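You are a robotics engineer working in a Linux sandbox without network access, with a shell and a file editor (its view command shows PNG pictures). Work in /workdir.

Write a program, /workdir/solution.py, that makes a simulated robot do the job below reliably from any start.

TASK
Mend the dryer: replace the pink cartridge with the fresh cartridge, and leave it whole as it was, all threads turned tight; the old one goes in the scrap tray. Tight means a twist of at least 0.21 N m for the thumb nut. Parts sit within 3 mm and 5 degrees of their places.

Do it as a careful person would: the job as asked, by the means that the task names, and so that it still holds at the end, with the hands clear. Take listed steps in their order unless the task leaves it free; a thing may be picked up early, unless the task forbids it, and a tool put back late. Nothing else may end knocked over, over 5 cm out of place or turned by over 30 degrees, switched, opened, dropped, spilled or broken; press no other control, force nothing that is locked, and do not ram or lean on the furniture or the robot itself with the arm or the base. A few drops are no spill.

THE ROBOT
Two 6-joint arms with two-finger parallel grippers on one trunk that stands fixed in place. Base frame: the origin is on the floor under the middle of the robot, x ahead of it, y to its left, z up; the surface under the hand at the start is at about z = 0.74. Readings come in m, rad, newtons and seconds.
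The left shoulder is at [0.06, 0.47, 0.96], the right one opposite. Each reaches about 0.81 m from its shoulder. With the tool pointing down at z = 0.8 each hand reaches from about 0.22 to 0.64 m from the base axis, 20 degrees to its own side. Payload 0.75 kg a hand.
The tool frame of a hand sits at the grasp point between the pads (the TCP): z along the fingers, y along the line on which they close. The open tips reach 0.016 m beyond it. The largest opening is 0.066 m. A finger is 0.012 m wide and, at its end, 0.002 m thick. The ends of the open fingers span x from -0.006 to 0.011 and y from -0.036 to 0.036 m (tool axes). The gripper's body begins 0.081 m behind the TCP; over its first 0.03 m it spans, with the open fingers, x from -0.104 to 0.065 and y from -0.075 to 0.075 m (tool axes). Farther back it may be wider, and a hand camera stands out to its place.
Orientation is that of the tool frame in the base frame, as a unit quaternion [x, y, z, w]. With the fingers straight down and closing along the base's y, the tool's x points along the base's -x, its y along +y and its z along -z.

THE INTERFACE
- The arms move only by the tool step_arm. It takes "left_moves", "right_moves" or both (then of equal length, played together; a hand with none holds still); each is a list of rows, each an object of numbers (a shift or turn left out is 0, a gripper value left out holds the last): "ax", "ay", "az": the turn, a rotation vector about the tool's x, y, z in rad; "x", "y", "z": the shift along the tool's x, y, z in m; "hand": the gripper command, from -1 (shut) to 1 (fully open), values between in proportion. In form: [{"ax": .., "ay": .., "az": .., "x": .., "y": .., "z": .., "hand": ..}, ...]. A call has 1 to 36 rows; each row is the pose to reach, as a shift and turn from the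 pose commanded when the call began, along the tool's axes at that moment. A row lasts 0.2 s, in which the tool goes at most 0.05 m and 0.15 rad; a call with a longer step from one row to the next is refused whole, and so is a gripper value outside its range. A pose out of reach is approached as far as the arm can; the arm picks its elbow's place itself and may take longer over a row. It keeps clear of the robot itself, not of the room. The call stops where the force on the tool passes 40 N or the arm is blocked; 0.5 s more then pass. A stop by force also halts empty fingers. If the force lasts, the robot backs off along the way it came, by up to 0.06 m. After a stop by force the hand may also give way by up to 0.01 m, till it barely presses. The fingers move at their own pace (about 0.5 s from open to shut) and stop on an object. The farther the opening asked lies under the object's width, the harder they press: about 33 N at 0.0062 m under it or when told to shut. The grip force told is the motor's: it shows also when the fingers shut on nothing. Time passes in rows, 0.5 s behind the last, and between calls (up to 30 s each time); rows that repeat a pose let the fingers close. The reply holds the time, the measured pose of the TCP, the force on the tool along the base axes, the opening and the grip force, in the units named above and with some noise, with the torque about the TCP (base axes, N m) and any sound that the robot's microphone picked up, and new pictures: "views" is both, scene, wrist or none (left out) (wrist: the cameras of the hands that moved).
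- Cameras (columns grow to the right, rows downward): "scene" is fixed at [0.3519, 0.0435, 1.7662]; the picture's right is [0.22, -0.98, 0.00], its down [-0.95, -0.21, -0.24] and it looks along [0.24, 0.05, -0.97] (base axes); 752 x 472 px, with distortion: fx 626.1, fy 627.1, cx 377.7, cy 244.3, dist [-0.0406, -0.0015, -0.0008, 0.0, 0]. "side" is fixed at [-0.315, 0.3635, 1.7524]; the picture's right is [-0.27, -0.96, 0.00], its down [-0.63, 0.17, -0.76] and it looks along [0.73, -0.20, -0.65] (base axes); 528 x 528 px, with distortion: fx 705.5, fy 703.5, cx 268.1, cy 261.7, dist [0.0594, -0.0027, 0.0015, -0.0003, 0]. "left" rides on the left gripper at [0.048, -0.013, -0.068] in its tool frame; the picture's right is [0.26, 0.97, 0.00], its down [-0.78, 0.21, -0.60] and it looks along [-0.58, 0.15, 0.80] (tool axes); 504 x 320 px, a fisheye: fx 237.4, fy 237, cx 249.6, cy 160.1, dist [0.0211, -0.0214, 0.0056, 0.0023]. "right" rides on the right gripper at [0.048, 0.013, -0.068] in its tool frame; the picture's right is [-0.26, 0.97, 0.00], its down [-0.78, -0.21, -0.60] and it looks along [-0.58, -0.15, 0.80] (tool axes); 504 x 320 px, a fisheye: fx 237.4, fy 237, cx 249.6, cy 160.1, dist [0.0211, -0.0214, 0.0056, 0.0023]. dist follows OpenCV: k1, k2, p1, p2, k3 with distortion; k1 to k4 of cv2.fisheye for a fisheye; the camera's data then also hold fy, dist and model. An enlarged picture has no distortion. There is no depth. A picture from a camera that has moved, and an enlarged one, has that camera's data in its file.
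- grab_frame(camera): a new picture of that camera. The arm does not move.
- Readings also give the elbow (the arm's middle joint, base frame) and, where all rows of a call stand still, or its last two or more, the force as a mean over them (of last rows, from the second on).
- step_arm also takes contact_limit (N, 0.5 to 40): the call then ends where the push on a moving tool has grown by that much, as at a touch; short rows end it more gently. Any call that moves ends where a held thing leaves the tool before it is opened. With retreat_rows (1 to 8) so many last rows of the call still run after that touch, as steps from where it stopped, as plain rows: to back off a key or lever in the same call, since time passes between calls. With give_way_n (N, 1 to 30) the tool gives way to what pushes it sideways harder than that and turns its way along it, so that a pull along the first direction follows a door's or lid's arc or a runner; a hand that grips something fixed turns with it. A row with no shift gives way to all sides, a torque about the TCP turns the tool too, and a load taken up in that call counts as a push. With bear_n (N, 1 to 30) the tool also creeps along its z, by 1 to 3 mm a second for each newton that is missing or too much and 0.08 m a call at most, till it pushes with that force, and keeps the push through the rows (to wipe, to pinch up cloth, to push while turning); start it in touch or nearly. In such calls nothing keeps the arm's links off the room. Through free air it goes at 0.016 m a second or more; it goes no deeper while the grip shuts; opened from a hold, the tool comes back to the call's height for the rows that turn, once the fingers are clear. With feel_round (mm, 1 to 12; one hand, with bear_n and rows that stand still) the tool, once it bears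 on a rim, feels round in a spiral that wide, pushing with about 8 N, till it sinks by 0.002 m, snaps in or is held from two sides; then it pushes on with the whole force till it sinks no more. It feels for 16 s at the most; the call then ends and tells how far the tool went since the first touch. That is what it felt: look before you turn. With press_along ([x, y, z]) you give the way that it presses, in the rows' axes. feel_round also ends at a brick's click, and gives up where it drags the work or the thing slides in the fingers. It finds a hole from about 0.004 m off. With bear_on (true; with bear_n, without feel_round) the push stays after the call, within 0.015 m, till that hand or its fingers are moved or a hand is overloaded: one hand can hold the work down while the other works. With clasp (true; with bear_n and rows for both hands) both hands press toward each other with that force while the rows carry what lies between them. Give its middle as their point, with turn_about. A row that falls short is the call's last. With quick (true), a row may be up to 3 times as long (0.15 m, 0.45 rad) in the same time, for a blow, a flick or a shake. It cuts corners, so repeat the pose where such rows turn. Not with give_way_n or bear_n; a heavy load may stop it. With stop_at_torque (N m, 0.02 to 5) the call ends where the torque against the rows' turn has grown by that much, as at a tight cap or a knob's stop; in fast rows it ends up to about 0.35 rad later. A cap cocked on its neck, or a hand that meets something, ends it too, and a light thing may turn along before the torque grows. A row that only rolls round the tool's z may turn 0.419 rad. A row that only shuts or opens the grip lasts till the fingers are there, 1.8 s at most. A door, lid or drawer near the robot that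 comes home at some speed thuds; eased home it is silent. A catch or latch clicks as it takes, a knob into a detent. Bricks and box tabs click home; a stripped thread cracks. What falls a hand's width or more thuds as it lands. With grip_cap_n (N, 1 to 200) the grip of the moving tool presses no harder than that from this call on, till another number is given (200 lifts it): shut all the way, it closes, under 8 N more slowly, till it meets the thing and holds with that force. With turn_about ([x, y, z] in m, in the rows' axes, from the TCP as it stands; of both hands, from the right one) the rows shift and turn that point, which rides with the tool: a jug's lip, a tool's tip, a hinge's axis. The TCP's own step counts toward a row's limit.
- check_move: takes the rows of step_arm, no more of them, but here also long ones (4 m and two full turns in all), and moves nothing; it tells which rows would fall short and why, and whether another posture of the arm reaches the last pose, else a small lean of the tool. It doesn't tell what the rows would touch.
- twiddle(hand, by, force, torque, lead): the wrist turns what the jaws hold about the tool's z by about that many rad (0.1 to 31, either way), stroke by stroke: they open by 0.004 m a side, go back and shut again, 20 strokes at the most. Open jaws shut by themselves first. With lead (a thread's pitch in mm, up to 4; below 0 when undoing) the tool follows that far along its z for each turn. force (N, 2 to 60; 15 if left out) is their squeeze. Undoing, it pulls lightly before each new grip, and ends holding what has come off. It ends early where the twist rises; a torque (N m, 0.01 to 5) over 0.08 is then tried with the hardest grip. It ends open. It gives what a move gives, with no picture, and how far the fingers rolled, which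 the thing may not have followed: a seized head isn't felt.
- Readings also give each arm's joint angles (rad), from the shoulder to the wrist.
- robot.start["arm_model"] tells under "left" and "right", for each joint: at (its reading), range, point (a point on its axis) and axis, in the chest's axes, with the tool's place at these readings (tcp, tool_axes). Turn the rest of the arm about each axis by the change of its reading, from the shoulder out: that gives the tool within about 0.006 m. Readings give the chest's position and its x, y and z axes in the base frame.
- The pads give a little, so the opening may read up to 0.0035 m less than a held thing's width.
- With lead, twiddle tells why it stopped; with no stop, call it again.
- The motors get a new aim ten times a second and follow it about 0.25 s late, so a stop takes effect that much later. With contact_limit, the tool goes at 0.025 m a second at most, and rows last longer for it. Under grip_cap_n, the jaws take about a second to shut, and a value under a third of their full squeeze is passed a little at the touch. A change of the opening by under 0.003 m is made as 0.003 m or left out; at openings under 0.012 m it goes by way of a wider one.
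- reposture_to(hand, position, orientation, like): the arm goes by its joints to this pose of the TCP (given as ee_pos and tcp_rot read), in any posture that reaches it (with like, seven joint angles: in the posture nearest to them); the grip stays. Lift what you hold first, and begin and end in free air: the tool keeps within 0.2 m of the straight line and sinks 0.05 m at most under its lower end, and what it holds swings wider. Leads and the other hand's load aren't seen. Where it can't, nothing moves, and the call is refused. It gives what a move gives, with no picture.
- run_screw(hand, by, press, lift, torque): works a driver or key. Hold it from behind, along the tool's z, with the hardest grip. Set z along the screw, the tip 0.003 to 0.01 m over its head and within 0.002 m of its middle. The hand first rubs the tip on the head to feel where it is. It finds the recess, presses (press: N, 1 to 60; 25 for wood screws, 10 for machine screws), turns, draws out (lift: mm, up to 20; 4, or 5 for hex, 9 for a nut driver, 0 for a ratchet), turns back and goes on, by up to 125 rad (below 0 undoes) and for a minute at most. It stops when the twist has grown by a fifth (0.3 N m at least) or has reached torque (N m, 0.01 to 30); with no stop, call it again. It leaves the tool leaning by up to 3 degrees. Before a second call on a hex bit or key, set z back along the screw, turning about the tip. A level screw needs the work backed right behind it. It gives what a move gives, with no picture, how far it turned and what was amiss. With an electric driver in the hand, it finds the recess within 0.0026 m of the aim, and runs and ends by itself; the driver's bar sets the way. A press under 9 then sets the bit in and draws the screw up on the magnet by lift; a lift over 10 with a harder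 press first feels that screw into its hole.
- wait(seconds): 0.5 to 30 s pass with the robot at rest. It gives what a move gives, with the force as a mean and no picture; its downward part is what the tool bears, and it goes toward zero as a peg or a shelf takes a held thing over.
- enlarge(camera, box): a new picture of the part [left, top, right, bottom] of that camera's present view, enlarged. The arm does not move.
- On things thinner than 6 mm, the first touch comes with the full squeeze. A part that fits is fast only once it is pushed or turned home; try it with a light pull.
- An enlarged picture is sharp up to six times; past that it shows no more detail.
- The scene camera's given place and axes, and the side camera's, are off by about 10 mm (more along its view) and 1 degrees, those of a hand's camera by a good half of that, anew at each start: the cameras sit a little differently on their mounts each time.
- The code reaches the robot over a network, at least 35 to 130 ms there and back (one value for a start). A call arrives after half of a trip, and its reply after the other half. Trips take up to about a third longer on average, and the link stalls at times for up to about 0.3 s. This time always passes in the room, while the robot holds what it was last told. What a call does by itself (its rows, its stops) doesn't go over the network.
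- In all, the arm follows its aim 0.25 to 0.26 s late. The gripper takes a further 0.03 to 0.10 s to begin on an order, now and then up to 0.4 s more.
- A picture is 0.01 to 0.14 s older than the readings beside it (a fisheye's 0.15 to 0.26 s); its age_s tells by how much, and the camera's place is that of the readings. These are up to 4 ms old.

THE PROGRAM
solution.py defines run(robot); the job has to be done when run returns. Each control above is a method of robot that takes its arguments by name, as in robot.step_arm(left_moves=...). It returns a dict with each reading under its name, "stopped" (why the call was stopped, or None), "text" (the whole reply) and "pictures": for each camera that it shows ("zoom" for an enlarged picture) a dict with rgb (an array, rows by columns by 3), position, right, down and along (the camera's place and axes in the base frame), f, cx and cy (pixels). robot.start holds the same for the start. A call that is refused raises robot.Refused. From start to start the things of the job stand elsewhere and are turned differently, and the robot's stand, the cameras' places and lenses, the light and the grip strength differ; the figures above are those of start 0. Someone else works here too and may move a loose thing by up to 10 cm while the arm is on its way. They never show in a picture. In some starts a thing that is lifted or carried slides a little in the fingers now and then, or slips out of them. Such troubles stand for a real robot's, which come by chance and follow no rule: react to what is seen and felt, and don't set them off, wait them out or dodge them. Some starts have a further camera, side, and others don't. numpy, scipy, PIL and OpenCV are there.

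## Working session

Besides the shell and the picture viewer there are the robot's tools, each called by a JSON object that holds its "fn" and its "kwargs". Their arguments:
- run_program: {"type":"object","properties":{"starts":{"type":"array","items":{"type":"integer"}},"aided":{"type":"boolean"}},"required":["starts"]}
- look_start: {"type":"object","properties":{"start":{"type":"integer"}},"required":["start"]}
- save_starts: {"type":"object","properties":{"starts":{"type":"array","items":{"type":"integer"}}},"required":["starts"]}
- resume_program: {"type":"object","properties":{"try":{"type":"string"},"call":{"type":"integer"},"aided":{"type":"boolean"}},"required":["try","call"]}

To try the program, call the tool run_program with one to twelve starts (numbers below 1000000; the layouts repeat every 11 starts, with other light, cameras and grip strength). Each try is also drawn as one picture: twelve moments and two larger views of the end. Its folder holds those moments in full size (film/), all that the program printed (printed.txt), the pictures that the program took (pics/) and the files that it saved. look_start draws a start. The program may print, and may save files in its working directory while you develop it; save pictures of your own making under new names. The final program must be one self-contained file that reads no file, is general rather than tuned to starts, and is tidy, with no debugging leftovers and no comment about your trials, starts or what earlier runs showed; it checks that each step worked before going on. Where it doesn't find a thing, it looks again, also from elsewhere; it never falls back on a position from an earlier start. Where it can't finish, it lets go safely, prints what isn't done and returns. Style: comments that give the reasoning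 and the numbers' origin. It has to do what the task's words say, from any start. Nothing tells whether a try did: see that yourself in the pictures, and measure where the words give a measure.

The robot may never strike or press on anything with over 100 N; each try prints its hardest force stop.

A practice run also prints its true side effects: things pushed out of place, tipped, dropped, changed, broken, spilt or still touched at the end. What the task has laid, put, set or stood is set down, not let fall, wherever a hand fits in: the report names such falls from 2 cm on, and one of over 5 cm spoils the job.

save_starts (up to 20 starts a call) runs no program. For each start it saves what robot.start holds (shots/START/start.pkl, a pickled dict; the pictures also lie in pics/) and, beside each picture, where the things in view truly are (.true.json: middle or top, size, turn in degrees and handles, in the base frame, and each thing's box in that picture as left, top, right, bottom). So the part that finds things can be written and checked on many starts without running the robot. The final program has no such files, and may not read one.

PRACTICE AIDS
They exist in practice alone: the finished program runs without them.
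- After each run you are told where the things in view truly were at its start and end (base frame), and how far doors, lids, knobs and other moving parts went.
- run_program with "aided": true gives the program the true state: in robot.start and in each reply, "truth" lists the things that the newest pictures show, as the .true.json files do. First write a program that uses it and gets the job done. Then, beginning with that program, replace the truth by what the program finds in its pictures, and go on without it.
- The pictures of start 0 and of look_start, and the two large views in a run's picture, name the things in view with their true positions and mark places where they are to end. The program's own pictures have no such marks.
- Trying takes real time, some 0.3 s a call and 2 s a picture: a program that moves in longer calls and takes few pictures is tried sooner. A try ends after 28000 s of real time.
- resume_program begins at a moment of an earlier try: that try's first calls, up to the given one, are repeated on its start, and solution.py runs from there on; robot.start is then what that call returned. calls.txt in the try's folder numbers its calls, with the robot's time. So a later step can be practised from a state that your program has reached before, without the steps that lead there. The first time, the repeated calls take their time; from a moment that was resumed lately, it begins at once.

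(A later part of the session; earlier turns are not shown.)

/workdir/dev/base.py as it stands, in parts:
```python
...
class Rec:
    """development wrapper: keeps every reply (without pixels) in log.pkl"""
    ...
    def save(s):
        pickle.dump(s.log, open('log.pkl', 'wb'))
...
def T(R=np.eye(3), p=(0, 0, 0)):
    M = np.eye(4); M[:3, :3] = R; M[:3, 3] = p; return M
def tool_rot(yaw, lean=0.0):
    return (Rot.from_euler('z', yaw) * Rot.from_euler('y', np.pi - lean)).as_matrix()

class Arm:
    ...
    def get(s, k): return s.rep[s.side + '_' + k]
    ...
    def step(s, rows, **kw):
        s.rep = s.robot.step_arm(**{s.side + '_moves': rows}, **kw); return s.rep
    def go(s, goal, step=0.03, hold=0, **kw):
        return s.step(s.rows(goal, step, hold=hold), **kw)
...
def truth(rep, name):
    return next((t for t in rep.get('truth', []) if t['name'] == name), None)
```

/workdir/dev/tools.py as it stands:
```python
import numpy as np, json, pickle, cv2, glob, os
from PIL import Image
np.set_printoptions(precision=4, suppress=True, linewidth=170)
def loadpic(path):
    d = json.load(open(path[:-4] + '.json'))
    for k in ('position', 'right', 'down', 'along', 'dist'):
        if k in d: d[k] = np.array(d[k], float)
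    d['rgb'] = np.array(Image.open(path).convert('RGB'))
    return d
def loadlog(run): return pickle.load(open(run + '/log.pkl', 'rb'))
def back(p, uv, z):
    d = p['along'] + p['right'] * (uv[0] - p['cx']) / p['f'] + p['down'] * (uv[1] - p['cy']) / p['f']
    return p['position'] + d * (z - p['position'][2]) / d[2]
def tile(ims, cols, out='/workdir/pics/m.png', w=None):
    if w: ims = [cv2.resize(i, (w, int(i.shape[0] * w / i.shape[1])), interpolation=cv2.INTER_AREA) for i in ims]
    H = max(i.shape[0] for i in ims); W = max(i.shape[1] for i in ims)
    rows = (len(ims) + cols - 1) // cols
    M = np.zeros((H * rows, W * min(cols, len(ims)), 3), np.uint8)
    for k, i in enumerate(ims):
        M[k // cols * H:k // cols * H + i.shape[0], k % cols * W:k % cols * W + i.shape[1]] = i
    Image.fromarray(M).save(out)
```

```bash
cd /workdir; cat > dev/fit0.py <<'EOF'
import numpy as np, cv2
from scipy.spatial import ConvexHull
from scipy.spatial.transform import Rotation as Rot
inv = np.linalg.inv
def frame(R=np.eye(3), p=(0, 0, 0)):
    M = np.eye(4); M[:3, :3] = R; M[:3, 3] = p; return M
def apply(M, P): return P @ M[:3, :3].T + M[:3, 3]
def twist(x): return frame(Rot.from_rotvec(x[3:]).as_matrix(), x[:3])
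def untwist(M): return np.r_[M[:3, 3], Rot.from_matrix(M[:3, :3]).as_rotvec()]

class Piece:
    def __init__(s, pts, pol=0, name='', edge=True):
        s.pts = np.asarray(pts, float); s.pol = pol; s.name = name; s.edge = edge
        s.faces = np.unique(ConvexHull(s.pts).equations.round(7), axis=0)
def ring(r, z, n=48, at=(0, 0)):
    a = np.arange(n) * 2 * np.pi / n
    return np.c_[at[0] + r * np.cos(a), at[1] + r * np.sin(a), np.full(n, z)]
def lathe(profile, pol=0, name='', n=48, at=(0, 0), **k):
    return Piece(np.vstack([ring(r, z, n, at) for r, z in profile]) / 1000, pol, name, **k)
def box(x, y, z, pol=0, name='', r=0.0):
    P = np.array([(a, b, c) for a in (x[0] + r, x[1] - r) for b in (y[0] + r, y[1] - r) for c in (z[0] + r, z[1] - r)], float)
    if r:
        d = np.array([(a, b, c) for a in (-1, 0, 1) for b in (-1, 0, 1) for c in (-1, 0, 1) if a or b or c], float)
        d /= np.linalg.norm(d, axis=1)[:, None]
        mid = P.mean(0)
        P = np.vstack([p + r * d[(d * (p - mid) >= 0).all(1)] for p in P])
    return Piece(P / 1000, pol, name)

class View:
    def __init__(s, pic):
        s.rgb = pic['rgb']; s.f = pic['f']; s.c = np.array([pic['cx'], pic['cy']])
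        U, _, Vt = np.linalg.svd(np.column_stack([pic['right'], pic['down'], pic['along']]))
        s.T = frame(U @ Vt, pic['position'])
        s.img = np.log(cv2.GaussianBlur(s.rgb.astype(np.float32), (0, 0), 0.8) + 30)
        s.size = np.array(s.rgb.shape[1::-1])
    def px(s, P): return s.f * P[..., :2] / P[..., 2:] + s.c
    def at(s, uv, img=None):
        sh = uv.shape[:-1]; uv = uv.reshape(sh[0], -1, 2).astype(np.float32)
        img = s.img if img is None else img
        return cv2.remap(img, uv[..., 0], uv[..., 1], cv2.INTER_LINEAR, borderMode=cv2.BORDER_REPLICATE).reshape(sh + img.shape[2:])

def hidden(P, eye, piece, slack=0.0004):
    a = piece.faces[:, :3] @ eye + piece.faces[:, 3] + slack
    b = (P - eye) @ piece.faces[:, :3].T
    with np.errstate(divide='ignore', invalid='ignore'): t = -a / b
    return np.where(b < 0, t, 0).max(1).clip(0) < np.where(b > 0, t, 1).min(1).clip(max=1)

def outline(view, M, pieces, others=(), gap=5.0):
    out = []
    for k, pc in enumerate(pieces):
        if not pc.edge: continue
        C = apply(M, pc.pts)
        if C[:, 2].min() < 0.005: continue
        uv = view.px(C)
        i = cv2.convexHull(uv.astype(np.float32), returnPoints=False)[:, 0]; j = np.roll(i, -1)
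        d = uv[j] - uv[i]; ln = np.linalg.norm(d, axis=1); cum = np.r_[0, np.cumsum(ln)]
        sarc = np.arange(gap / 2, cum[-1], gap); e = np.searchsorted(cum, sarc) - 1
        t = (sarc - cum[e]) / ln[e]
        t = t * C[i[e], 2] / (t * C[i[e], 2] + (1 - t) * C[j[e], 2])
        P = pc.pts[i[e]] + t[:, None] * (pc.pts[j[e]] - pc.pts[i[e]])
        n = np.c_[d[e, 1], -d[e, 0]] / ln[e, None]
        q = view.px(apply(M, P))
        ok = ((q > 3) & (q < view.size - 4)).all(1)
        eye = inv(M)[:3, 3]
        for o in pieces:
            if o is not pc: ok &= ~hidden(P, eye, o)
        for Mo, os in others:
            for o in os: ok &= ~hidden(apply(inv(Mo) @ M, P), inv(Mo)[:3, 3], o, -0.001)
        out.append(np.c_[P, n, np.full(len(P), pc.pol), np.full(len(P), k)][ok])
    return np.vstack(out)

def strength(g, pol):
    return np.where(pol == 0, np.linalg.norm(g, axis=-1) / 1.5, (g.mean(-1) * pol).clip(0))
def edges(view, uv, n, pol, reach):
    s = np.arange(-reach - 1, reach + 1.01, 0.5)
    t = np.c_[-n[:, 1], n[:, 0]]
    prof = np.mean([view.at(uv[:, None] + n[:, None] * s[None, :, None] + t[:, None] * k) for k in (-1.5, 0, 1.5)], axis=0)
    g = strength(prof[:, 2:] - prof[:, :-2], pol[:, None]); s = s[1:-1]
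    peak = (g[:, 1:-1] >= g[:, 2:]) & (g[:, 1:-1] > g[:, :-2])
    sc = peak * np.tanh(g[:, 1:-1] / 0.12) * np.exp(-0.5 * (s[1:-1] / (0.8 * reach)) ** 2)
    k = sc.argmax(1) + 1; i = np.arange(len(g))
    a, b, c = g[i, k - 1], g[i, k], g[i, k + 1]
    off = s[k] + 0.25 * (a - c) / np.minimum(a - 2 * b + c, -1e-6)
    return off, np.where(sc.max(1) > 0, np.tanh(b / 0.06) * (b > 0.02), 0)

def coarse(view, M, pieces, others, reach):
    S = outline(view, M, pieces, others, 7.0); uv = view.px(apply(M, S[:, :3]))
    img = cv2.GaussianBlur(view.img, (0, 0), 2.5)
    g = np.arange(-reach, reach + 1, 3.0); sh = np.array([(a, b) for a in g for b in g])
    q = uv[:, None] + sh[None]; n = S[:, None, 3:5] * 2.5
    sc = np.tanh(strength(view.at(q + n, img) - view.at(q - n, img), S[:, 5:6]) / 0.25).mean(0)
    mid = uv.mean(0); a = np.r_[(mid - view.c) / view.f, 1]; b = np.r_[(mid + sh[sc.argmax()] - view.c) / view.f, 1]
    return frame(Rot.align_vectors([b], [a])[0].as_matrix()) @ M

def refine(view, M, pieces, others=(), sig=(0.02, 0.02, 0.02, 0.1, 0.1, 0.1), reaches=(14, 10, 7, 5, 3, 2, 2)):
    M0 = M.copy(); W = np.diag(1 / np.array(sig) ** 2)
    for reach in reaches:
        S = outline(view, M, pieces, others); P, n = S[:, :3], S[:, 3:5]
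        uv = view.px(apply(M, P)); off, w0 = edges(view, uv, n, S[:, 5], reach)
        J = np.column_stack([((view.px(apply(M @ twist(e * 1e-5), P)) - uv) * n).sum(1) / 1e-5 for e in np.eye(6)])
        x0 = untwist(inv(M0) @ M); x = np.zeros(6)
        for k in range(5):
            r = off - J @ x; w = w0 / (1 + (r / (0.25 * reach * (1 + 1 / (k + 1)))) ** 2) ** 2 / 4
            H = J.T @ (J * w[:, None]) + W
            x = np.linalg.solve(H, J.T @ (w * off) - W @ x0)
        M = M @ twist(x)
    return M, dict(S=S, r=off - J @ x, w=w0, cov=inv(H), uv=uv + n * off[:, None])

def draw(view, M, info, img=None, z=1):
    img = cv2.resize(view.rgb, None, fx=z, fy=z, interpolation=cv2.INTER_CUBIC) if img is None else img
    for q, r, w in zip(view.px(apply(M, info['S'][:, :3])), info['r'], info['w']):
        cv2.circle(img, tuple(np.round(((q + .5) * z - .5) * 8).astype(int)), 8, (0, 255, 0) if abs(r) < 1 and w > .3 else (255, 0, 0), -1, cv2.LINE_AA, 3)
    return img
EOF
cat > dev/t1.py <<'EOF'
import sys; sys.path.insert(0,'/workdir/dev')
from tools import *; from fit0 import *
from scipy.optimize import least_squares
def model(d):
    return [box((-d['hx'],d['hx']),(-d['hy'],d['hy']),(0,24),1,'base',d['rr']),
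      box((45,d['tx']),(-d['ty'],d['ty']),(0,d['tz']),0,'tab'), box((-d['tx'],-45),(-d['ty'],d['ty']),(0,d['tz']),0,'tab'),
      lathe([(28,24),(28,114)],0,'jacket',edge=False),
      lathe([(29,114),(29,d['lz'])],0,'lid'),
      lathe([(15.73,136),(15.73,152)],1,'nut')]
d=dict(hx=45,hy=45,rr=2,tx=67,ty=11,tz=3,lz=122)
run=sys.argv[1]; log=loadlog(run)
c=[t for t in log[0]['rep']['truth'] if t['name']=='thumb nut'][0]['centre']
W=frame(Rot.from_euler('z',-45,degrees=True).as_matrix(),(c[0],c[1],0.74))
ims=[]
for e in log:
    if e['name']!='enlarge': continue
    v=View(loadpic(f"{run}/pics/{e['n']:03d}_zoom.png"))
    M=inv(v.T)@W; m=model(d)
    M=coarse(v,M,m,(),60); M,info=refine(v,M,m)
    Tt=W@inv(M)
    print(e['n'],'pos err',((Tt[:3,3]-v.T[:3,3])*1000).round(1),'rot',np.degrees(Rot.from_matrix(Tt[:3,:3]@v.T[:3,:3].T).as_rotvec()).round(2),[round(float(np.median(info['r'][info['S'][:,6]==k])),2) for k in (0,1,2,4,5) if (info['S'][:,6]==k).any()])
    ims.append(draw(v,M,info))
tile(ims[:12:2],3)
EOF
python3 dev/t1.py runs/003_start0
```

```text
5 pos err [-7.7 -1.5 -6.6] rot [ 0.62 -5.68 -0.65] [0.1, -0.09, -0.21, 0.01]Traceback (most recent call last):
  File "/workdir/dev/t1.py", line 17, in <module>
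    v=View(loadpic(f"{run}/pics/{e['n']:03d}_zoom.png"))
           ~~~~~~~^^^^^^^^^^^^^^^^^^^^^^^^^^^^^^^^^^^^^
  File "/workdir/dev/tools.py", line 5, in loadpic
    d = json.load(open(path[:-4] + '.json'))
                  ~~~~^^^^^^^^^^^^^^^^^^^^^
FileNotFoundError: [Errno 2] No such file or directory: 'runs/003_start0/pics/010_zoom.json'
```

View /workdir/pics/m.png

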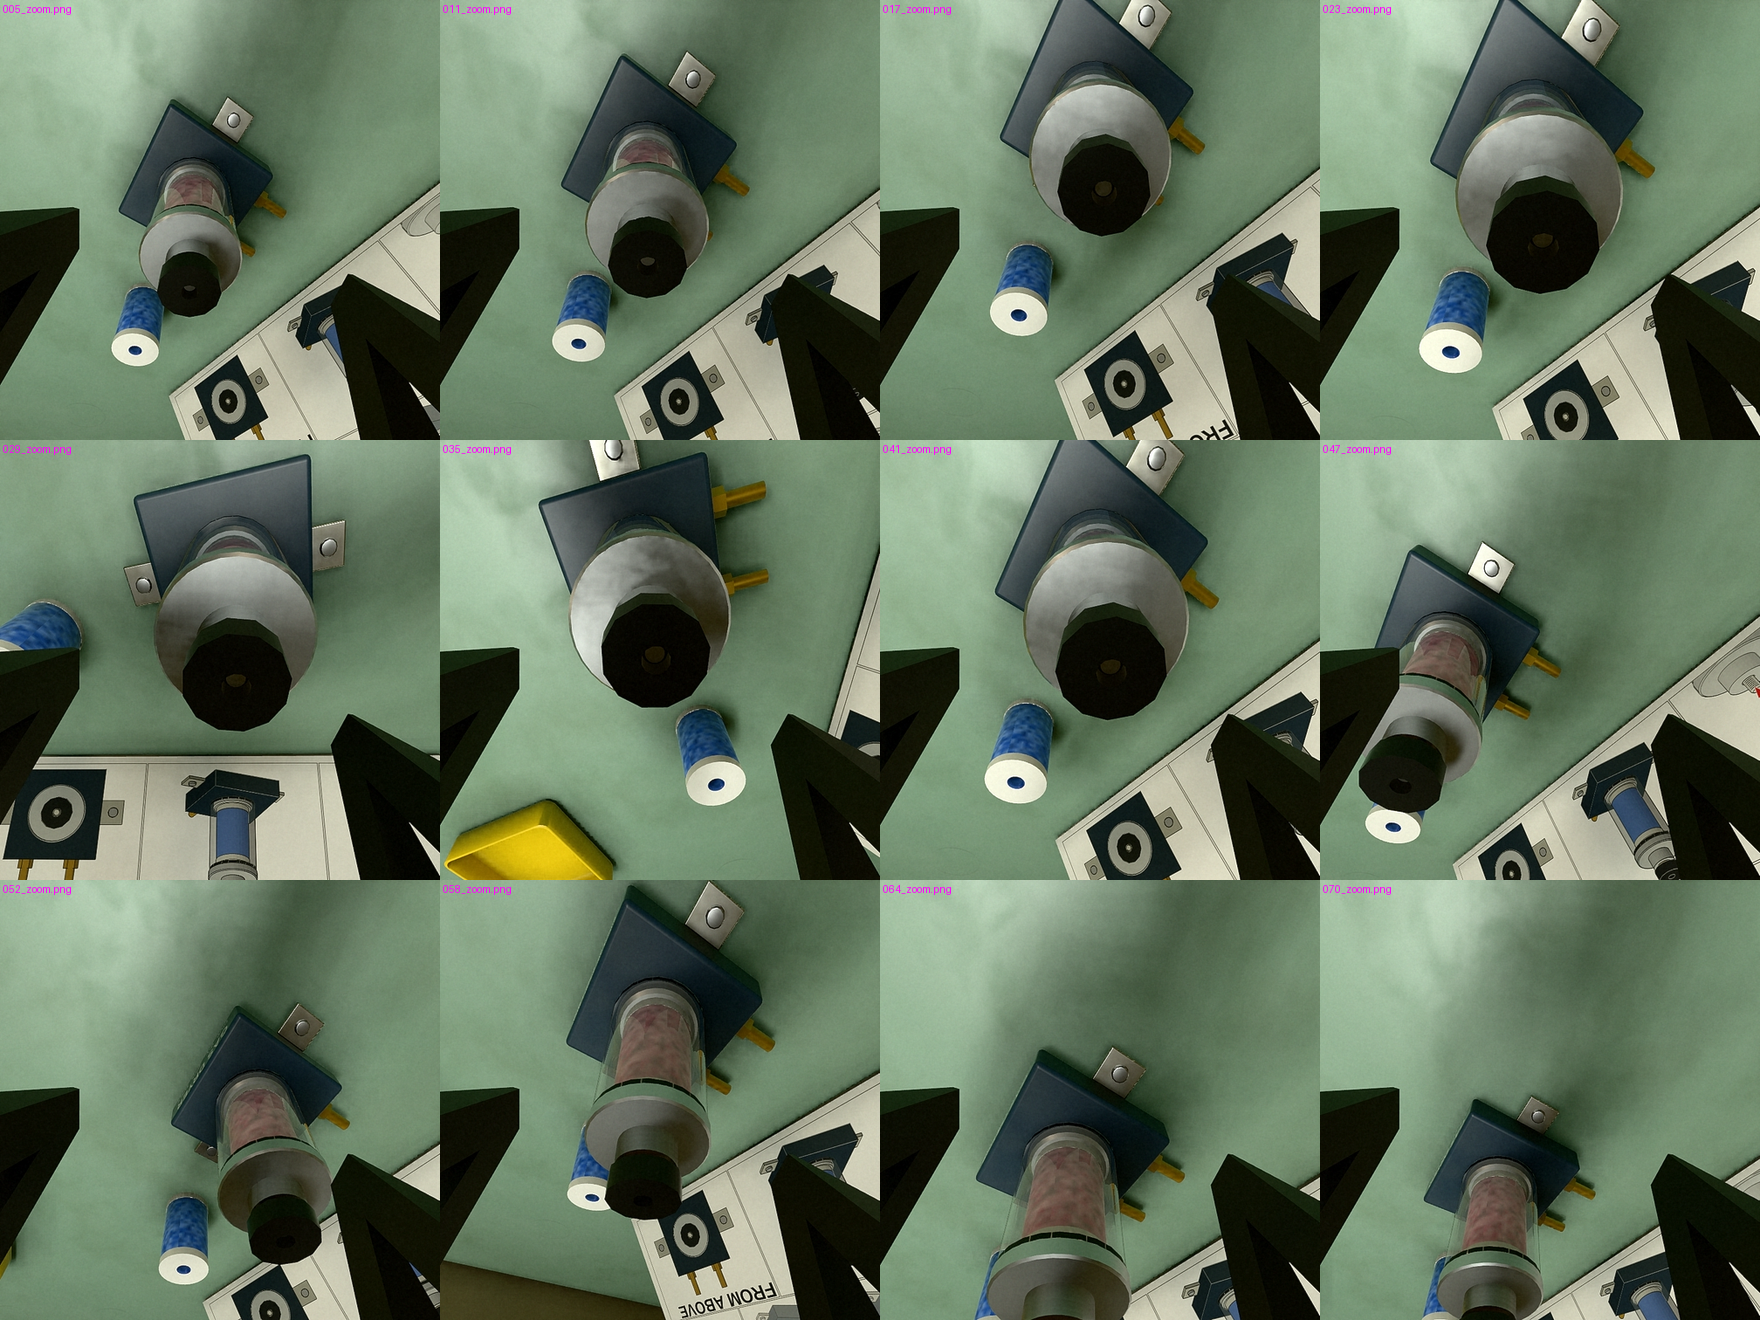

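```bash
cd /workdir; cat >> dev/tools.py <<'EOF'
def zooms(run):
    log = loadlog(run); fs = sorted(glob.glob(run + '/pics/*_zoom.png'), key=lambda f: int(os.path.basename(f).split('_')[0]))
    es = [e for e in log if e['name'] == 'enlarge']
    return list(zip(es, fs[len(fs) - len(es):]))
EOF
sed -i 's/^for e in log:/for e,fn in zooms(run):/; s/v=View(loadpic(f.*$/v=View(loadpic(fn))/' dev/t1.py; python3 dev/t1.py runs/003_start3;  python3 dev/t1.py runs/003_start0
```

```text
5 pos err [-5.7  3.8 10.2] rot [0.86 0.29 2.57] [-0.21, 0.67, 0.05, 0.15, -0.44]
10 pos err [-4.5  0.9  9.6] rot [1.16 0.49 3.22] [-0.22, 0.23, 0.1, -0.37]
15 pos err [-5.4 -0.1  9.7] rot [1.33 0.35 3.42] [-0.07, 0.6, -0.95, 0.14, -0.65]
20 pos err [-5.1  0.1  9.7] rot [1.34 0.41 3.33] [-0.07, -0.09, 0.1, -0.25]
25 pos err [-6.2 -6.2 10.3] rot [1.77 0.4  3.37] [0.13, -0.14, 1.05, -0.1, -0.27]
30 pos err [-1.7  3.3 10.2] rot [1.17 0.55 3.55] [-0.24, 0.37, 0.03, -0.14]
35 pos err [-8.3  0.4 10.1] rot [ 1.21 -0.38  3.39] [0.04, 0.06, -0.2, -0.37]
40 pos err [-5.3  1.2  9.8] rot [1.07 0.43 3.26] [-0.18, 0.27, -0.05, 0.07]
45 pos err [-5.3  0.5  9.7] rot [1.3  0.26 3.42] [-0.07, 0.26, 0.45, 0.01, -0.51]
50 pos err [-5.8  5.6  7.1] rot [-0.54  1.13  1.84] [-0.59, 1.05, -0.29, 0.01, -0.67]
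55 pos err [-3.8  3.3 10.5] rot [0.44 1.04 2.56] [-0.29, -0.56, -0.22, 0.05, 0.53]
60 pos err [-6.5  0.8 10.2] rot [1.13 0.22 3.4 ] [-0.15, 0.86, -0.0, 0.06, -19801.54]
70 pos err [-3.6 -0.7 10.2] rot [1.72 0.81 3.35] [-0.08, 0.31, 0.01, -0.69]
78 pos err [-3.8 -0.7 10. ] rot [1.62 0.76 3.38] [-0.13, 0.37, 0.02, -0.3]
86 pos err [-3.7 -0.6 10.2] rot [1.66 0.79 3.4 ] [-0.08, 0.45, -0.01, -0.67]
94 pos err [-3.6 -0.4 10.2] rot [1.63 0.78 3.34] [-0.1, 0.43, 0.02, -0.33]
102 pos err [-4.  -0.6  9.8] rot [1.56 0.79 3.36] [-0.13, 0.47, 0.01, -0.27]
110 pos err [-3.8 -0.6 10. ] rot [1.65 0.78 3.36] [-0.1, 0.4, 0.04, -0.21]
5 pos err [-7.7 -1.5 -6.6] rot [ 0.62 -5.68 -0.65] [0.1, -0.09, -0.21, 0.01]
10 pos err [ 3.1 -5.2 -9. ] rot [ 1.18 -3.71 -0.77] [-0.07, 0.49, 0.08, -0.39]
15 pos err [ 2.7 -6.1 -8.8] rot [ 1.24 -3.71 -0.38] [-0.04, 0.38, 0.23, 0.06, -0.35]
20 pos err [ 2.3 -5.4 -9.1] rot [ 1.27 -3.71 -0.67] [-0.04, 0.18, 0.01, -0.11]
25 pos err [ 3.   0.8 -5.1] rot [-0.87 -1.62 -0.12] [0.19, -0.45, -0.16, -0.24, -0.01]
30 pos err [-0.9 -7.2 -4.4] rot [ 0.35 -4.29 -0.62] [0.09, 0.23, -0.13, 0.46]
35 pos err [-0.2 -5.6 -8.5] rot [ 1.21 -4.44 -0.67] [0.01, 0.48, -0.03, -0.76]
40 pos err [-4.2  3.7  1.4] rot [-0.08 -4.35 -1.28] [-0.12, 0.01, -0.11, -0.77]
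45 pos err [ 4.6 -2.6 -6.4] rot [-0.34 -2.7  -1.17] [0.02, 0.18, 0.07, -0.08, -0.03]
50 pos err [ 3.7 -5.8 -1.2] rot [ 0.93 -3.34 -1.62] [0.01, 0.14, -0.17, -0.61]
55 pos err [ 1.9 -3.6 -4.6] rot [ 0.93 -3.27 -1.72] [0.03, -0.27, -0.0, -1.85]
60 pos err [ 2.6 -1.1 -3.4] rot [ 0.78 -3.17 -2.16] [-0.12, -0.02, -0.01, -2.08]
70 pos err [ 3.3 -5.9 -8.9] rot [ 1.47 -3.48 -0.75] [-0.07, 0.54, 0.02, -0.14]
78 pos err [ 3.2 -6.  -8.9] rot [ 1.38 -3.54 -0.6 ] [-0.04, 0.33, 0.03, -0.43]
86 pos err [ 3.3 -6.1 -8.9] rot [ 1.44 -3.5  -0.6 ] [-0.07, 0.29, 0.03, -0.53]
94 pos err [ 3.3 -6.1 -8.9] rot [ 1.44 -3.5  -0.6 ] [-0.05, 0.33, 0.03, -0.52]
102 pos err [ 3.2 -6.  -8.8] rot [ 1.39 -3.53 -0.63] [-0.03, 0.23, 0.03, -0.42]
110 pos err [ 3.2 -6.  -9. ] rot [ 1.44 -3.48 -0.63] [-0.05, 0.33, 0.02, -0.58]
```

View /workdir/pics/m.png

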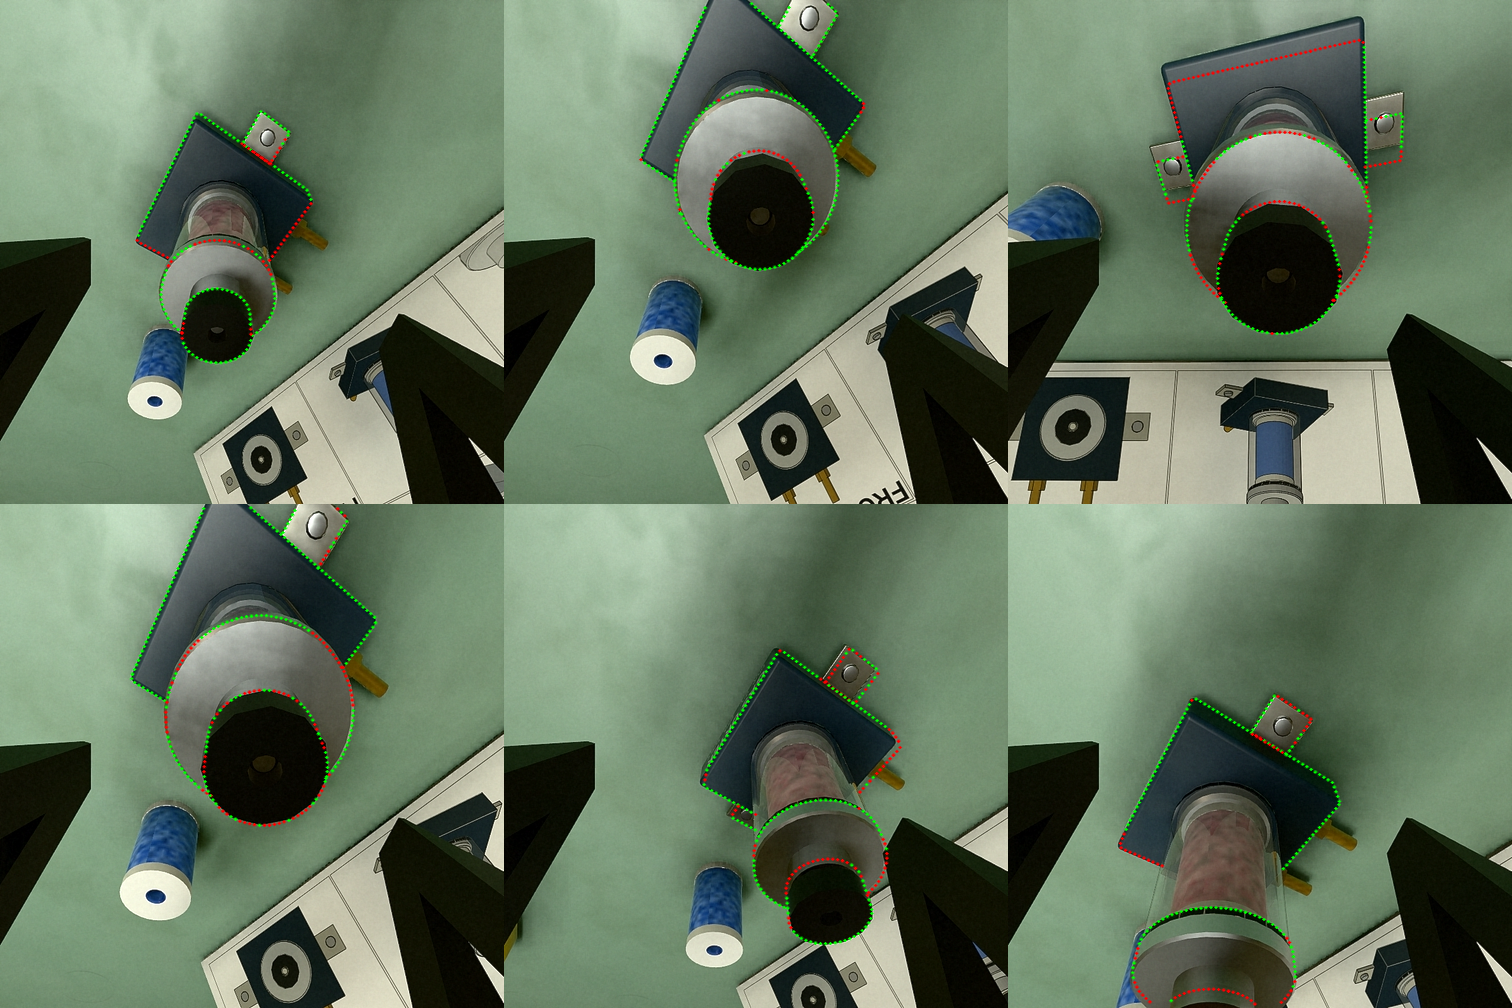

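```bash
cd /workdir; cat > dev/kin.py <<'EOF'
class Chain:
    def __init__(s, start, side):
        m = start['arm_model'][side]; s.used = [i for i in range(7) if np.linalg.norm(m['axis'][i]) > 0.5]
        s.q0 = np.array(m['at'])[s.used]; s.range = np.array(m['range'])[s.used]
        s.axis = np.array(m['axis'])[s.used]; s.axis /= np.linalg.norm(s.axis, axis=1)[:, None]
        chest = np.array(start['chest position'])
        s.point = np.array(m['point'])[s.used] + chest
        U, _, Vt = np.linalg.svd(np.array(m['tool_axes']).T)
        s.tool = frame(U @ Vt, np.array(m['tcp']) + chest)
    def fk(s, q, jac=False):
        M = np.eye(4); ax = []; pt = []
        for a, p, d in zip(s.axis, s.point, q - s.q0):
            ax.append(M[:3, :3] @ a); pt.append(apply(M, p))
            R = cv2.Rodrigues(a * d)[0]; M = M @ frame(R, p - R @ p)
        M = M @ s.tool
        if not jac: return M
        ax = np.array(ax)
        return M, np.vstack([np.cross(ax, M[:3, 3] - np.array(pt)).T, ax.T])
    def ik(s, G, q):
        q = np.array(q, float)
        for _ in range(40):
            M, J = s.fk(q, True)
            e = np.r_[G[:3, 3] - M[:3, 3], Rot.from_matrix(G[:3, :3] @ M[:3, :3].T).as_rotvec()]
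            if np.abs(e).max() < 1e-6: break
            d = np.linalg.solve(J.T @ J + 1e-6 * np.eye(6), J.T @ e)
            q += d * min(1, 0.3 / np.abs(d).max())
        return q
EOF
cat > dev/t2.py <<'EOF'
import sys; sys.path.insert(0,'/workdir/dev')
from tools import *; from fit0 import *
exec(open('/workdir/dev/kin.py').read())
np.set_printoptions(precision=1)
log=loadlog(sys.argv[1]); ch=Chain(log[0]['rep'],'left')
pose=lambda r: frame(Rot.from_quat(r['left_tcp_rot']).as_matrix(), r['left_ee_pos'])
C=pose(log[0]['rep']); qp=ch.q0
for e in log[1:]:
    if e['name']!='step_arm': continue
    r=e['kw']['left_moves'][-1]; C=C@twist(np.array([r.get(k,0) for k in ('x','y','z','ax','ay','az')]))
    qr=np.array(e['rep']['left_joint angles'])[ch.used]; q=ch.ik(pose(e['rep']),qr); qc=ch.ik(C,q)
    M,J=ch.fk(q,True); tau=J.T@np.r_[e['rep']['left_ft_force'],e['rep']['left_ft_torque']]
    if e['n']<24 or 62<e['n']<86: print(e['n'],'dq',(q-qp)*1000,'slack',(qc-q)*1000,'tau',tau)
    qp=q
EOF
python3 dev/t2.py runs/003_start0 | tr -s ' '
```

```text
1 dq [ 260.8 386.5 -268.1 -1.9 -133.7 -179.2] slack [ 2.4 9.9 -14.9 3. 0.2 -8.7] tau [0. 1.4 3.4 0.1 2.2 0.1]
2 dq [ 3.1 16.8 -26. -3.3 3.7 -6.8] slack [ 1.6 3. -4. 9.3 -3.2 -10.6] tau [-0.1 1.3 3.4 0. 2.2 0.1]
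3 dq [-0.2 1. -1.4 2.4 1.8 -4.8] slack [ 1.1 -5. 8.5 13.2 -8.5 -7.8] tau [-0.5 -0.2 0.2 -0.2 0.4 0.1]
6 dq [ 0.8 111.5 -122.5 9.3 6.8 0.2] slack [ 0.3 6.9 -12.5 7.8 3.9 -4.2] tau [-0.7 1.1 3.1 -0.3 2.3 0.1]
7 dq [ 0. 14.8 -26.6 -1.1 16.2 0.2] slack [-1. 4.3 -7.1 3.5 -0. -1.6] tau [-0.1 1.3 3.5 0. 2.6 -0.1]
8 dq [ 0.1 0.6 -1.1 0. 0.4 0.1] slack [-2.5 0.9 -0.1 -0.9 -4.6 0.9] tau [-0.3 0.3 1.7 -0.1 1.4 0. ]
11 dq [ 0.5 152.9 -275.7 -8.3 122.7 0.4] slack [-4.5 2.1 -0.1 3. -6.7 2.7] tau [ 0.1 1.7 3.4 0. 2.9 -0.1]
12 dq [ 0.4 9.9 -16.3 -0. 6.4 0.4] slack [ -6.9 -6.6 16.7 6.9 -15.7 4.3] tau [ 0.3 2.3 4.2 0.1 3.3 -0.1]
13 dq [ -0.2 -1.3 10.1 -0.4 -10.7 -0.1] slack [ -9.1 -13.9 23.2 11.3 -13.8 6. ] tau [ 0.3 -1.6 -1.9 0.1 -1.2 -0. ]
16 dq [ -1.3 -6.2 113.5 2.9 -103.8 1. ] slack [ -8.7 -15.3 16.4 10.9 -7.5 5. ] tau [ 0.5 -1.2 -2.3 0.1 -1.7 -0. ]
17 dq [-4.2 -0.6 8.5 7.2 -3.4 -0.2] slack [ -5.5 -19.1 7. 5.2 -1.2 5.9] tau [ 0.1 0.6 -0.2 0. -0.5 0. ]
18 dq [ 0.6 0.3 -6.5 -0.6 12.5 0.7] slack [ -2.8 -23.1 3.9 0. -7.4 6.3] tau [ 0.5 2.1 1.8 0.2 0.6 -0.1]
21 dq [ -0.3 0.8 -11.8 -9.6 -6.1 801.4] slack [ 0.2 -28.4 14.8 5. -9.3 5.3] tau [-0.2 0.4 -1. -0.1 -1.3 -0.1]
22 dq [ 0.5 0.6 -4.9 1.5 13. 4.7] slack [ 2.8 -33.6 28.1 8.6 -22.6 -0.6] tau [-0.4 2.2 1.9 -0.3 0.7 -0.1]
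23 dq [ 2.3 -1.1 2. 5.7 -10. -2.1] slack [ 3. -37.6 39.1 6.5 -25.6 -4.5] tau [-0.2 -0.9 -3.5 -0. -3.1 0. ]
63 dq [-1.2 1.6 -3.8 0.5 4.2 -1.2] slack [-8.4 1.2 -7.1 5. 1.1 -6.2] tau [0.3 1.4 3.4 0.1 2.5 0.1]
64 dq [-0.4 0. -0. -0. 0. -0.4] slack [-8. -3.6 1.5 5. -2.7 -5.8] tau [0.1 0.1 0.9 0. 0.8 0.1]
65 dq [-0.1 0.7 2.2 -0. -2.8 -0.1] slack [-7.9 -9. 7.8 5. -3.6 -5.7] tau [-0.1 -1.3 -2.4 -0.1 -1.5 0.1]
66 dq [-0.1 -0.6 1.4 0. -0.8 -0.1] slack [ -7.8 -13.1 14.7 5. -6.4 -5.7] tau [-0. -1. -2.1 0. -1.4 0.1]
67 dq [-0.4 -0.4 11.7 1.4 -5.5 -0.6] slack [ -7.4 -17.4 11.3 3.6 -4.5 -5.2] tau [ 0.3 -1. -2.9 0.2 -2.2 0.1]
68 dq [-0.2 -0.2 0.7 -0. -0.5 -0.2] slack [ -7.2 -21.9 18.8 3.6 -7.6 -5.1] tau [ 0.2 -1.1 -2.9 0.1 -2.1 0.1]
71 dq [-0.3 -0.8 1.5 -0. -0.7 -0.3] slack [ -7. -16.4 9.1 3.6 -3.4 -4.8] tau [-0.1 -0.9 -2.7 -0. -2. 0.1]
72 dq [-0.2 0.8 -1.7 0.4 2.9 -0.2] slack [ -6.8 -12.5 2.5 3.2 -2.7 -4.5] tau [-0.2 1.4 1.2 -0.1 0.3 0.1]
73 dq [-1. 0.4 -6.1 -0. 5.7 -1. ] slack [-5.8 -8.2 0.2 3.2 -4.7 -3.5] tau [0.4 1.8 3. 0.1 1.9 0.1]
74 dq [ 0.5 0.2 -7.8 -0.9 3.6 0.6] slack [-6.3 -3.6 -0.5 4.1 -4.6 -4.1] tau [0.6 1.9 3.4 0.2 2.2 0.1]
75 dq [-0.5 1.2 -8.8 1.1 3.3 -0.5] slack [-5.8 -0. -0.2 3. -4.1 -3.6] tau [0.4 1.3 3.5 0.1 2.6 0.1]
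76 dq [ 0.3 6.2 -13.1 -0. 6.8 0.3] slack [-6.1 -1.4 4.2 3. -7.2 -3.8] tau [ 0. 1. 3.4 -0. 2.7 0.1]
79 dq [-0.4 1.1 -2.3 -0. 1.2 -0.4] slack [-7.6 -2.4 6.4 3. -8.4 -5.3] tau [0.2 1.2 3.4 0.1 2.7 0.1]
80 dq [-1.6 4.1 -6.6 -0. 2.5 -1.6] slack [ -7.9 -6.4 13. 3.1 -10.9 -5.6] tau [-0.1 1.6 3.7 -0. 2.7 0.1]
81 dq [-2.3 1.4 -1.9 -0. 0.5 -2.3] slack [ -7.4 -7.8 14.8 3.1 -11.3 -5.2] tau [-0.2 0.4 1.1 -0.1 0.9 0.1]
82 dq [-3.8 0.6 -0.8 -0. 0.2 -1.4] slack [ -5.4 -8.4 15.5 3.1 -11.5 -5.6] tau [ 0.7 -0.5 -0.1 0.3 0.2 0.1]
83 dq [-0.1 0.5 -0.6 -2. 0.5 -2.4] slack [ -7.2 -8.8 16. 5. -11.9 -5. ] tau [ 0.3 -0.4 0. 0.1 0.3 0.1]
84 dq [-2.1 -0.6 1.3 2. -1.2 -2.2] slack [ -6.9 -8.2 14.6 3.1 -10.7 -4.7] tau [ 0.1 -0.4 -0.1 0. 0.1 0.1]
```

```bash
cd /workdir; cat > dev/e2.py <<'EOF'
import sys
def run(robot):
    robot = Rec(robot); sys.stdout = open('out.txt', 'w')
    try: main(robot)
    finally: robot.save(); sys.stdout.flush()
def main(robot):
    np.set_printoptions(precision=1)
    L = Arm(robot, 'left'); ch = Chain(robot.start, 'left')
    c = np.array(truth(robot.start, 'thumb nut')['centre'])
    yaw = np.arctan2(c[1] - 0.47, c[0] - 0.06); u = np.array([np.cos(yaw), np.sin(yaw), 0]); z = np.array([0, 0, 1.])
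    def q(): return ch.ik(L.pose, np.array(L.get('joint angles'))[ch.used])
    for back, up in [(0.0, 0.06), (0.15, -0.05)]:
        L.go(T(tool_rot(yaw), c - back * u + up * z))
        q0 = q(); qc = q0.copy()
        for d in [4] * 6 + [-2] * 12 + [2] * 12 + [-10, -10, 10, 10, -5, -5, -5, -5]:
            D = untwist(inv(ch.fk(qc)) @ ch.fk(qc + d / 1000)); qc += d / 1000
            L.step([dict(zip(('x', 'y', 'z', 'ax', 'ay', 'az'), map(float, D)))])
            print(round((qc - q0)[0] * 1000), (q() - qc) * 1000, L.rep['clock'])
        for k in range(3):
            L.rep = robot.wait(seconds=2); print('wait', (q() - qc) * 1000)
EOF
cat dev/base.py dev/fit0.py dev/kin.py dev/e2.py > solution.py
```

```text
(no output)
```

{"fn": "run_program", "kwargs": {"starts": [0], "aided": true}}

```text
start 0: the program ran to its end; ended at 86 s after 84 calls; force stops 0; side effects: none; picture: runs/004_start0/film.png
truly, at the start (base frame, m): fresh cartridge middle [0.66, 0.149, 0.777], turned 43.0 degrees; clear jacket middle [0.556, 0.229, 0.809], turned -45.0 degrees; dryer lid middle [0.556, 0.229, 0.862], turned -45.0 degrees; thumb nut middle [0.556, 0.229, 0.884], turned -45.0 degrees; pink cartridge middle [0.556, 0.229, 0.808], turned -45.0 degrees; gel tray top [0.602, -0.074, 0.744], turned -33.0 degrees; leaflet middle [0.773, 0.352, 0.873], turned -54.0 degrees; safety goggles middle [0.45, 0.731, 0.777], turned -30.0 degrees
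truly, at the end (base frame, m): fresh cartridge middle [0.66, 0.149, 0.777], turned 43.0 degrees; clear jacket middle [0.556, 0.229, 0.809], turned -45.0 degrees; dryer lid middle [0.556, 0.229, 0.862], turned -45.0 degrees; thumb nut middle [0.556, 0.229, 0.884], turned -45.0 degrees; pink cartridge middle [0.556, 0.229, 0.808], turned -45.0 degrees; gel tray top [0.602, -0.074, 0.744], turned -33.0 degrees; leaflet middle [0.773, 0.352, 0.873], turned -54.0 degrees; scrap tray middle [0.602, -0.074, 0.757], turned -33.0 degrees; safety goggles middle [0.45, 0.731, 0.777], turned -30.0 degrees
```

```bash
cd /workdir; cat $(ls -d runs/* | tail -1)/out.txt | tr -s ' '
```

```text
4 [ 0.4 5.2 -10.8 -7.5 4.8 -3.6] 3.3
8 [ 0.8 10.2 -22.6 -8.7 11.2 -7.5] 4.2
12 [ 2.1 4.2 -14.5 -7.4 2. -12.3] 5.1
16 [ 2.7 7.3 -23.2 -11.8 10.2 -11.7] 5.9
20 [ 1.6 3. -19.3 -9.3 7.3 -12.6] 6.9
24 [ 0.9 3.9 -25.7 -6.8 9.5 -13.1] 7.7
22 [ 3.4 10. -25. -5.3 14.9 -10.6] 8.6
20 [ 5.5 12.3 -23.4 -3.7 15.1 -8.5] 9.4
18 [ 7.5 13.7 -20.1 -2.8 12.5 -8.5] 10.5
16 [ 8.9 14.1 -15.7 -0.8 13.8 -7.1] 11.3
14 [ 9.3 17. -21.2 -1.3 12.7 -4.9] 12.2
12 [ 10.2 19.5 -19.9 -4.2 12. -4.1] 13.0
10 [ 10.5 20.9 -21.6 -3.2 14.4 -1.9] 13.9
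8 [ 9.7 25.7 -29.6 0.1 21.2 -2.6] 14.7
6 [ 9.7 27. -35.5 0.2 24. -0.2] 15.6
4 [ 9.6 29.1 -33.8 2.2 18. -0.3] 16.4
2 [ 9.9 30.4 -30.9 -0.2 18.8 1.7] 17.4
0 [ 11.8 32. -27.7 -4.6 11.1 -6.8] 18.3
2 [ 9.9 26.4 -15.6 -6.1 0.6 -8.6] 19.2
4 [ 7.7 25.1 -19.2 -4.3 6.8 -10.7] 20.0
6 [ 5.8 20.8 -7.1 -5. -1.1 -12.6] 21.0
8 [ 3.9 20.8 -12.7 -4.1 1.9 -14.4] 21.8
10 [ 1.1 18.6 -14.6 -5.2 3.9 -15.3] 22.7
12 [ -0.5 14.9 -15.1 -4.9 11.8 -19.2] 23.5
14 [ 2.1 14.1 -18.1 -7.6 5.7 -16.1] 24.4
16 [ 1.2 9.9 -9.9 -6.9 -2.8 -9.2] 25.4
18 [ 2.2 6.2 -6.9 -7.8 -4.2 -8.2] 26.3
20 [ 1.1 5.9 -11.5 -3.9 1.4 -9.1] 27.1
22 [ -1.3 7.4 -18. -5. 12.6 -11.5] 28.0
24 [ 0.7 6.9 -22.3 -7.2 9.4 -9.4] 28.8
14 [ 10.5 17.9 -21.9 -3.1 12.9 0.2] 29.7
4 [ 8.5 29.8 -27.7 -2.7 16.5 0.3] 30.5
14 [ -0. 17.6 -25. -8.9 3.3 -10.1] 31.4
24 [ -1.1 4.8 -22.6 -7.9 1.6 -13.2] 32.4
19 [ 3.7 16.1 -24.5 -3.8 11.5 -8.4] 33.3
14 [ 8.9 22.5 -23.7 -3.7 16.5 -3.3] 34.1
9 [ 11. 27.2 -19. -3.6 10.9 0.5] 35.0
4 [ 9.1 32.2 -22.7 1.1 16.3 1. ] 35.8
wait [ 8.9 30.9 -24.3 -3.7 16.3 0.7]
wait [ 8.6 30.5 -25.9 -4.2 16.4 0.3]
wait [ 8.5 29.8 -27.1 -4.7 16.3 0.2]
4 [ -4.5 -8. 9.5 -1.5 -13.9 -4.1] 46.4
8 [ -7.9 -12.9 11.6 1.1 -18.2 -5.3] 47.3
12 [ -9.3 -16.8 12.2 -1.2 -21. -9.7] 48.2
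16 [-10.9 -21. 9. 2. -18.8 -13.8] 49.0
20 [ -8. -24.8 10. -2. -19.7 -12.9] 49.9
24 [-10.8 -22.9 7.4 -1.2 -15.6 -12.7] 50.7
22 [ -7.2 -20.7 9.6 -0.4 -9.7 -6.4] 51.6
20 [ -4.5 -19.1 12.3 -3.9 -8.9 -2.3] 52.5
18 [ -3.2 -17.3 14.4 2.4 -9.8 -3.7] 53.4
16 [ -1.3 -14.2 15. 0.8 -10.8 0.4] 54.2
14 [ -0.2 -12.1 11.9 1.5 -7.8 0.5] 55.1
12 [ 2.4 -10.2 8.9 -0.1 -4.1 3.4] 56.0
10 [-1.7 -7. 8.7 2.4 -7.3 -3.5] 56.9
8 [ 0.9 -6.5 12.6 -5.3 -12.2 -0.7] 57.7
6 [ -1.7 -4.2 13.8 1.5 -10.5 -6.3] 58.5
4 [ 1.2 -2.8 15.5 1.9 -13.5 -2.4] 59.4
2 [ 0.2 -1.9 18.5 3.3 -13.3 -3.1] 60.2
0 [ 1.1 -3.8 17.9 1.4 -18.4 -1.8] 61.1
2 [ -1.1 -6. 15.3 -3.1 -19.2 -4.8] 61.9
4 [ -4.2 -8.1 13.4 -1.5 -17.8 -7.7] 62.8
6 [ -5.6 -10.1 11.4 -3.5 -19.8 -5.2] 63.6
8 [ -8.2 -13.2 10.5 -3.3 -13.9 -7.2] 64.5
10 [ -8.4 -14.9 8. 0.2 -14.7 -4.5] 65.3
12 [-11. -17.3 6.6 0.7 -17.4 -8.6] 66.2
14 [ -9.9 -18.4 10.8 -2. -20.1 -11. ] 67.0
16 [-10.4 -21.2 11.4 0.2 -18.7 -10.2] 67.9
18 [ -6. -20.8 8.4 -5.5 -17.3 -3.6] 68.8
20 [ -7.5 -22.5 8.6 -1.3 -18.8 -5. ] 69.6
22 [ -9.8 -20.7 6.7 -2.8 -14.6 -7.5] 70.4
24 [-11. -22.7 8.3 0.8 -19.1 -7.9] 71.3
14 [ -1.6 -10.8 17. 4.6 -12.7 -1. ] 72.2
4 [ 4.3 -0.7 10.7 0.6 -6.4 3.5] 73.1
14 [ -6.4 -11.3 2.3 -2.8 -12.4 -5.1] 74.0
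24 [ -8.6 -17.3 -0. -1.1 -13.8 -8.6] 74.8
19 [ -1.9 -11.9 5.4 -1.5 -10.7 -0.5] 75.9
14 [ 2.8 -7.1 10.6 3.6 -13.9 4. ] 76.7
9 [ -1.1 -1.4 15.6 7. -13.3 -7.2] 77.6
4 [ 0.4 4.5 12.9 4.7 -8.4 -3. ] 78.4
wait [ 0.7 0.7 13.3 -0. -12.4 -1.8]
wait [ 0.4 -0.4 13.1 -0.6 -13. -1.7]
wait [ -0. -0.3 11.2 -0.6 -11.2 -2.1]
```

```bash
cd /workdir; cat > dev/e3.py <<'EOF'
import sys
KEYS = ('x', 'y', 'z', 'ax', 'ay', 'az')
def run(robot):
    robot = Rec(robot); sys.stdout = open('out.txt', 'w')
    try: main(robot)
    finally: robot.save(); sys.stdout.flush()
def main(robot):
    np.set_printoptions(precision=1)
    L = Arm(robot, 'left'); ch = Chain(robot.start, 'left')
    c = np.array(truth(robot.start, 'thumb nut')['centre'])
    yaw = np.arctan2(c[1] - 0.47, c[0] - 0.06); u = np.array([np.cos(yaw), np.sin(yaw), 0]); z = np.array([0, 0, 1.])
    def q(): return ch.ik(L.pose, np.array(L.get('joint angles'))[ch.used])
    def show(tag):
        e = untwist(inv(G) @ L.pose); print(tag, e[:3] * 1000, np.degrees(e[3:]), (q() - qg) * 1000, L.get('ft_force'), L.rep['clock'])
    for back, up in [(0.0, 0.06), (0.15, -0.05)]:
        G = T(tool_rot(yaw), c - back * u + up * z)
        L.go(G); qg = ch.ik(G, q()); show('go')
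        for k in range(5): L.step([dict(x=0.0)]); show('zero')
        for k in range(2): L.step([dict(x=0.0)] * 8); show('zero8')
        amp = np.array([9, 18, 12, 8, 10, 10]) / 1000
        for k in range(4):
            rows = []
            for i in range(12):
                D = untwist(inv(G) @ ch.fk(qg + amp * (-1) ** (i // 2) * (1 - (i // 2) / 6)))
                rows.append(dict(zip(KEYS, map(float, D))))
            L.step(rows + [dict(x=0.0)]); show('dither')
        rng = np.random.default_rng(0)
        for k in range(5):
            G = G @ frame(p=rng.normal(0, 0.002, 3)); qg = ch.ik(G, q())
            for j in range(4):
                L.go(G); show(f'  loop{j}')
EOF
cat dev/base.py dev/fit0.py dev/kin.py dev/e3.py > solution.py
```

```text
(no output)
```

{"fn": "run_program", "kwargs": {"starts": [0], "aided": true}}

```text
start 0: the program ran to its end; ended at 83 s after 64 calls; force stops 0; side effects: none; picture: runs/005_start0/film.png
truly, at the start (base frame, m): fresh cartridge middle [0.66, 0.149, 0.777], turned 43.0 degrees; clear jacket middle [0.556, 0.229, 0.809], turned -45.0 degrees; dryer lid middle [0.556, 0.229, 0.862], turned -45.0 degrees; thumb nut middle [0.556, 0.229, 0.884], turned -45.0 degrees; pink cartridge middle [0.556, 0.229, 0.808], turned -45.0 degrees; gel tray top [0.602, -0.074, 0.744], turned -33.0 degrees; leaflet middle [0.773, 0.352, 0.873], turned -54.0 degrees; safety goggles middle [0.45, 0.731, 0.777], turned -30.0 degrees
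truly, at the end (base frame, m): fresh cartridge middle [0.66, 0.149, 0.777], turned 43.0 degrees; clear jacket middle [0.556, 0.229, 0.809], turned -45.0 degrees; dryer lid middle [0.556, 0.229, 0.862], turned -45.0 degrees; thumb nut middle [0.556, 0.229, 0.884], turned -45.0 degrees; pink cartridge middle [0.556, 0.229, 0.808], turned -45.0 degrees; gel tray top [0.602, -0.074, 0.744], turned -33.0 degrees; leaflet middle [0.773, 0.352, 0.873], turned -54.0 degrees; scrap tray middle [0.602, -0.074, 0.757], turned -33.0 degrees; safety goggles middle [0.45, 0.731, 0.777], turned -30.0 degrees
```

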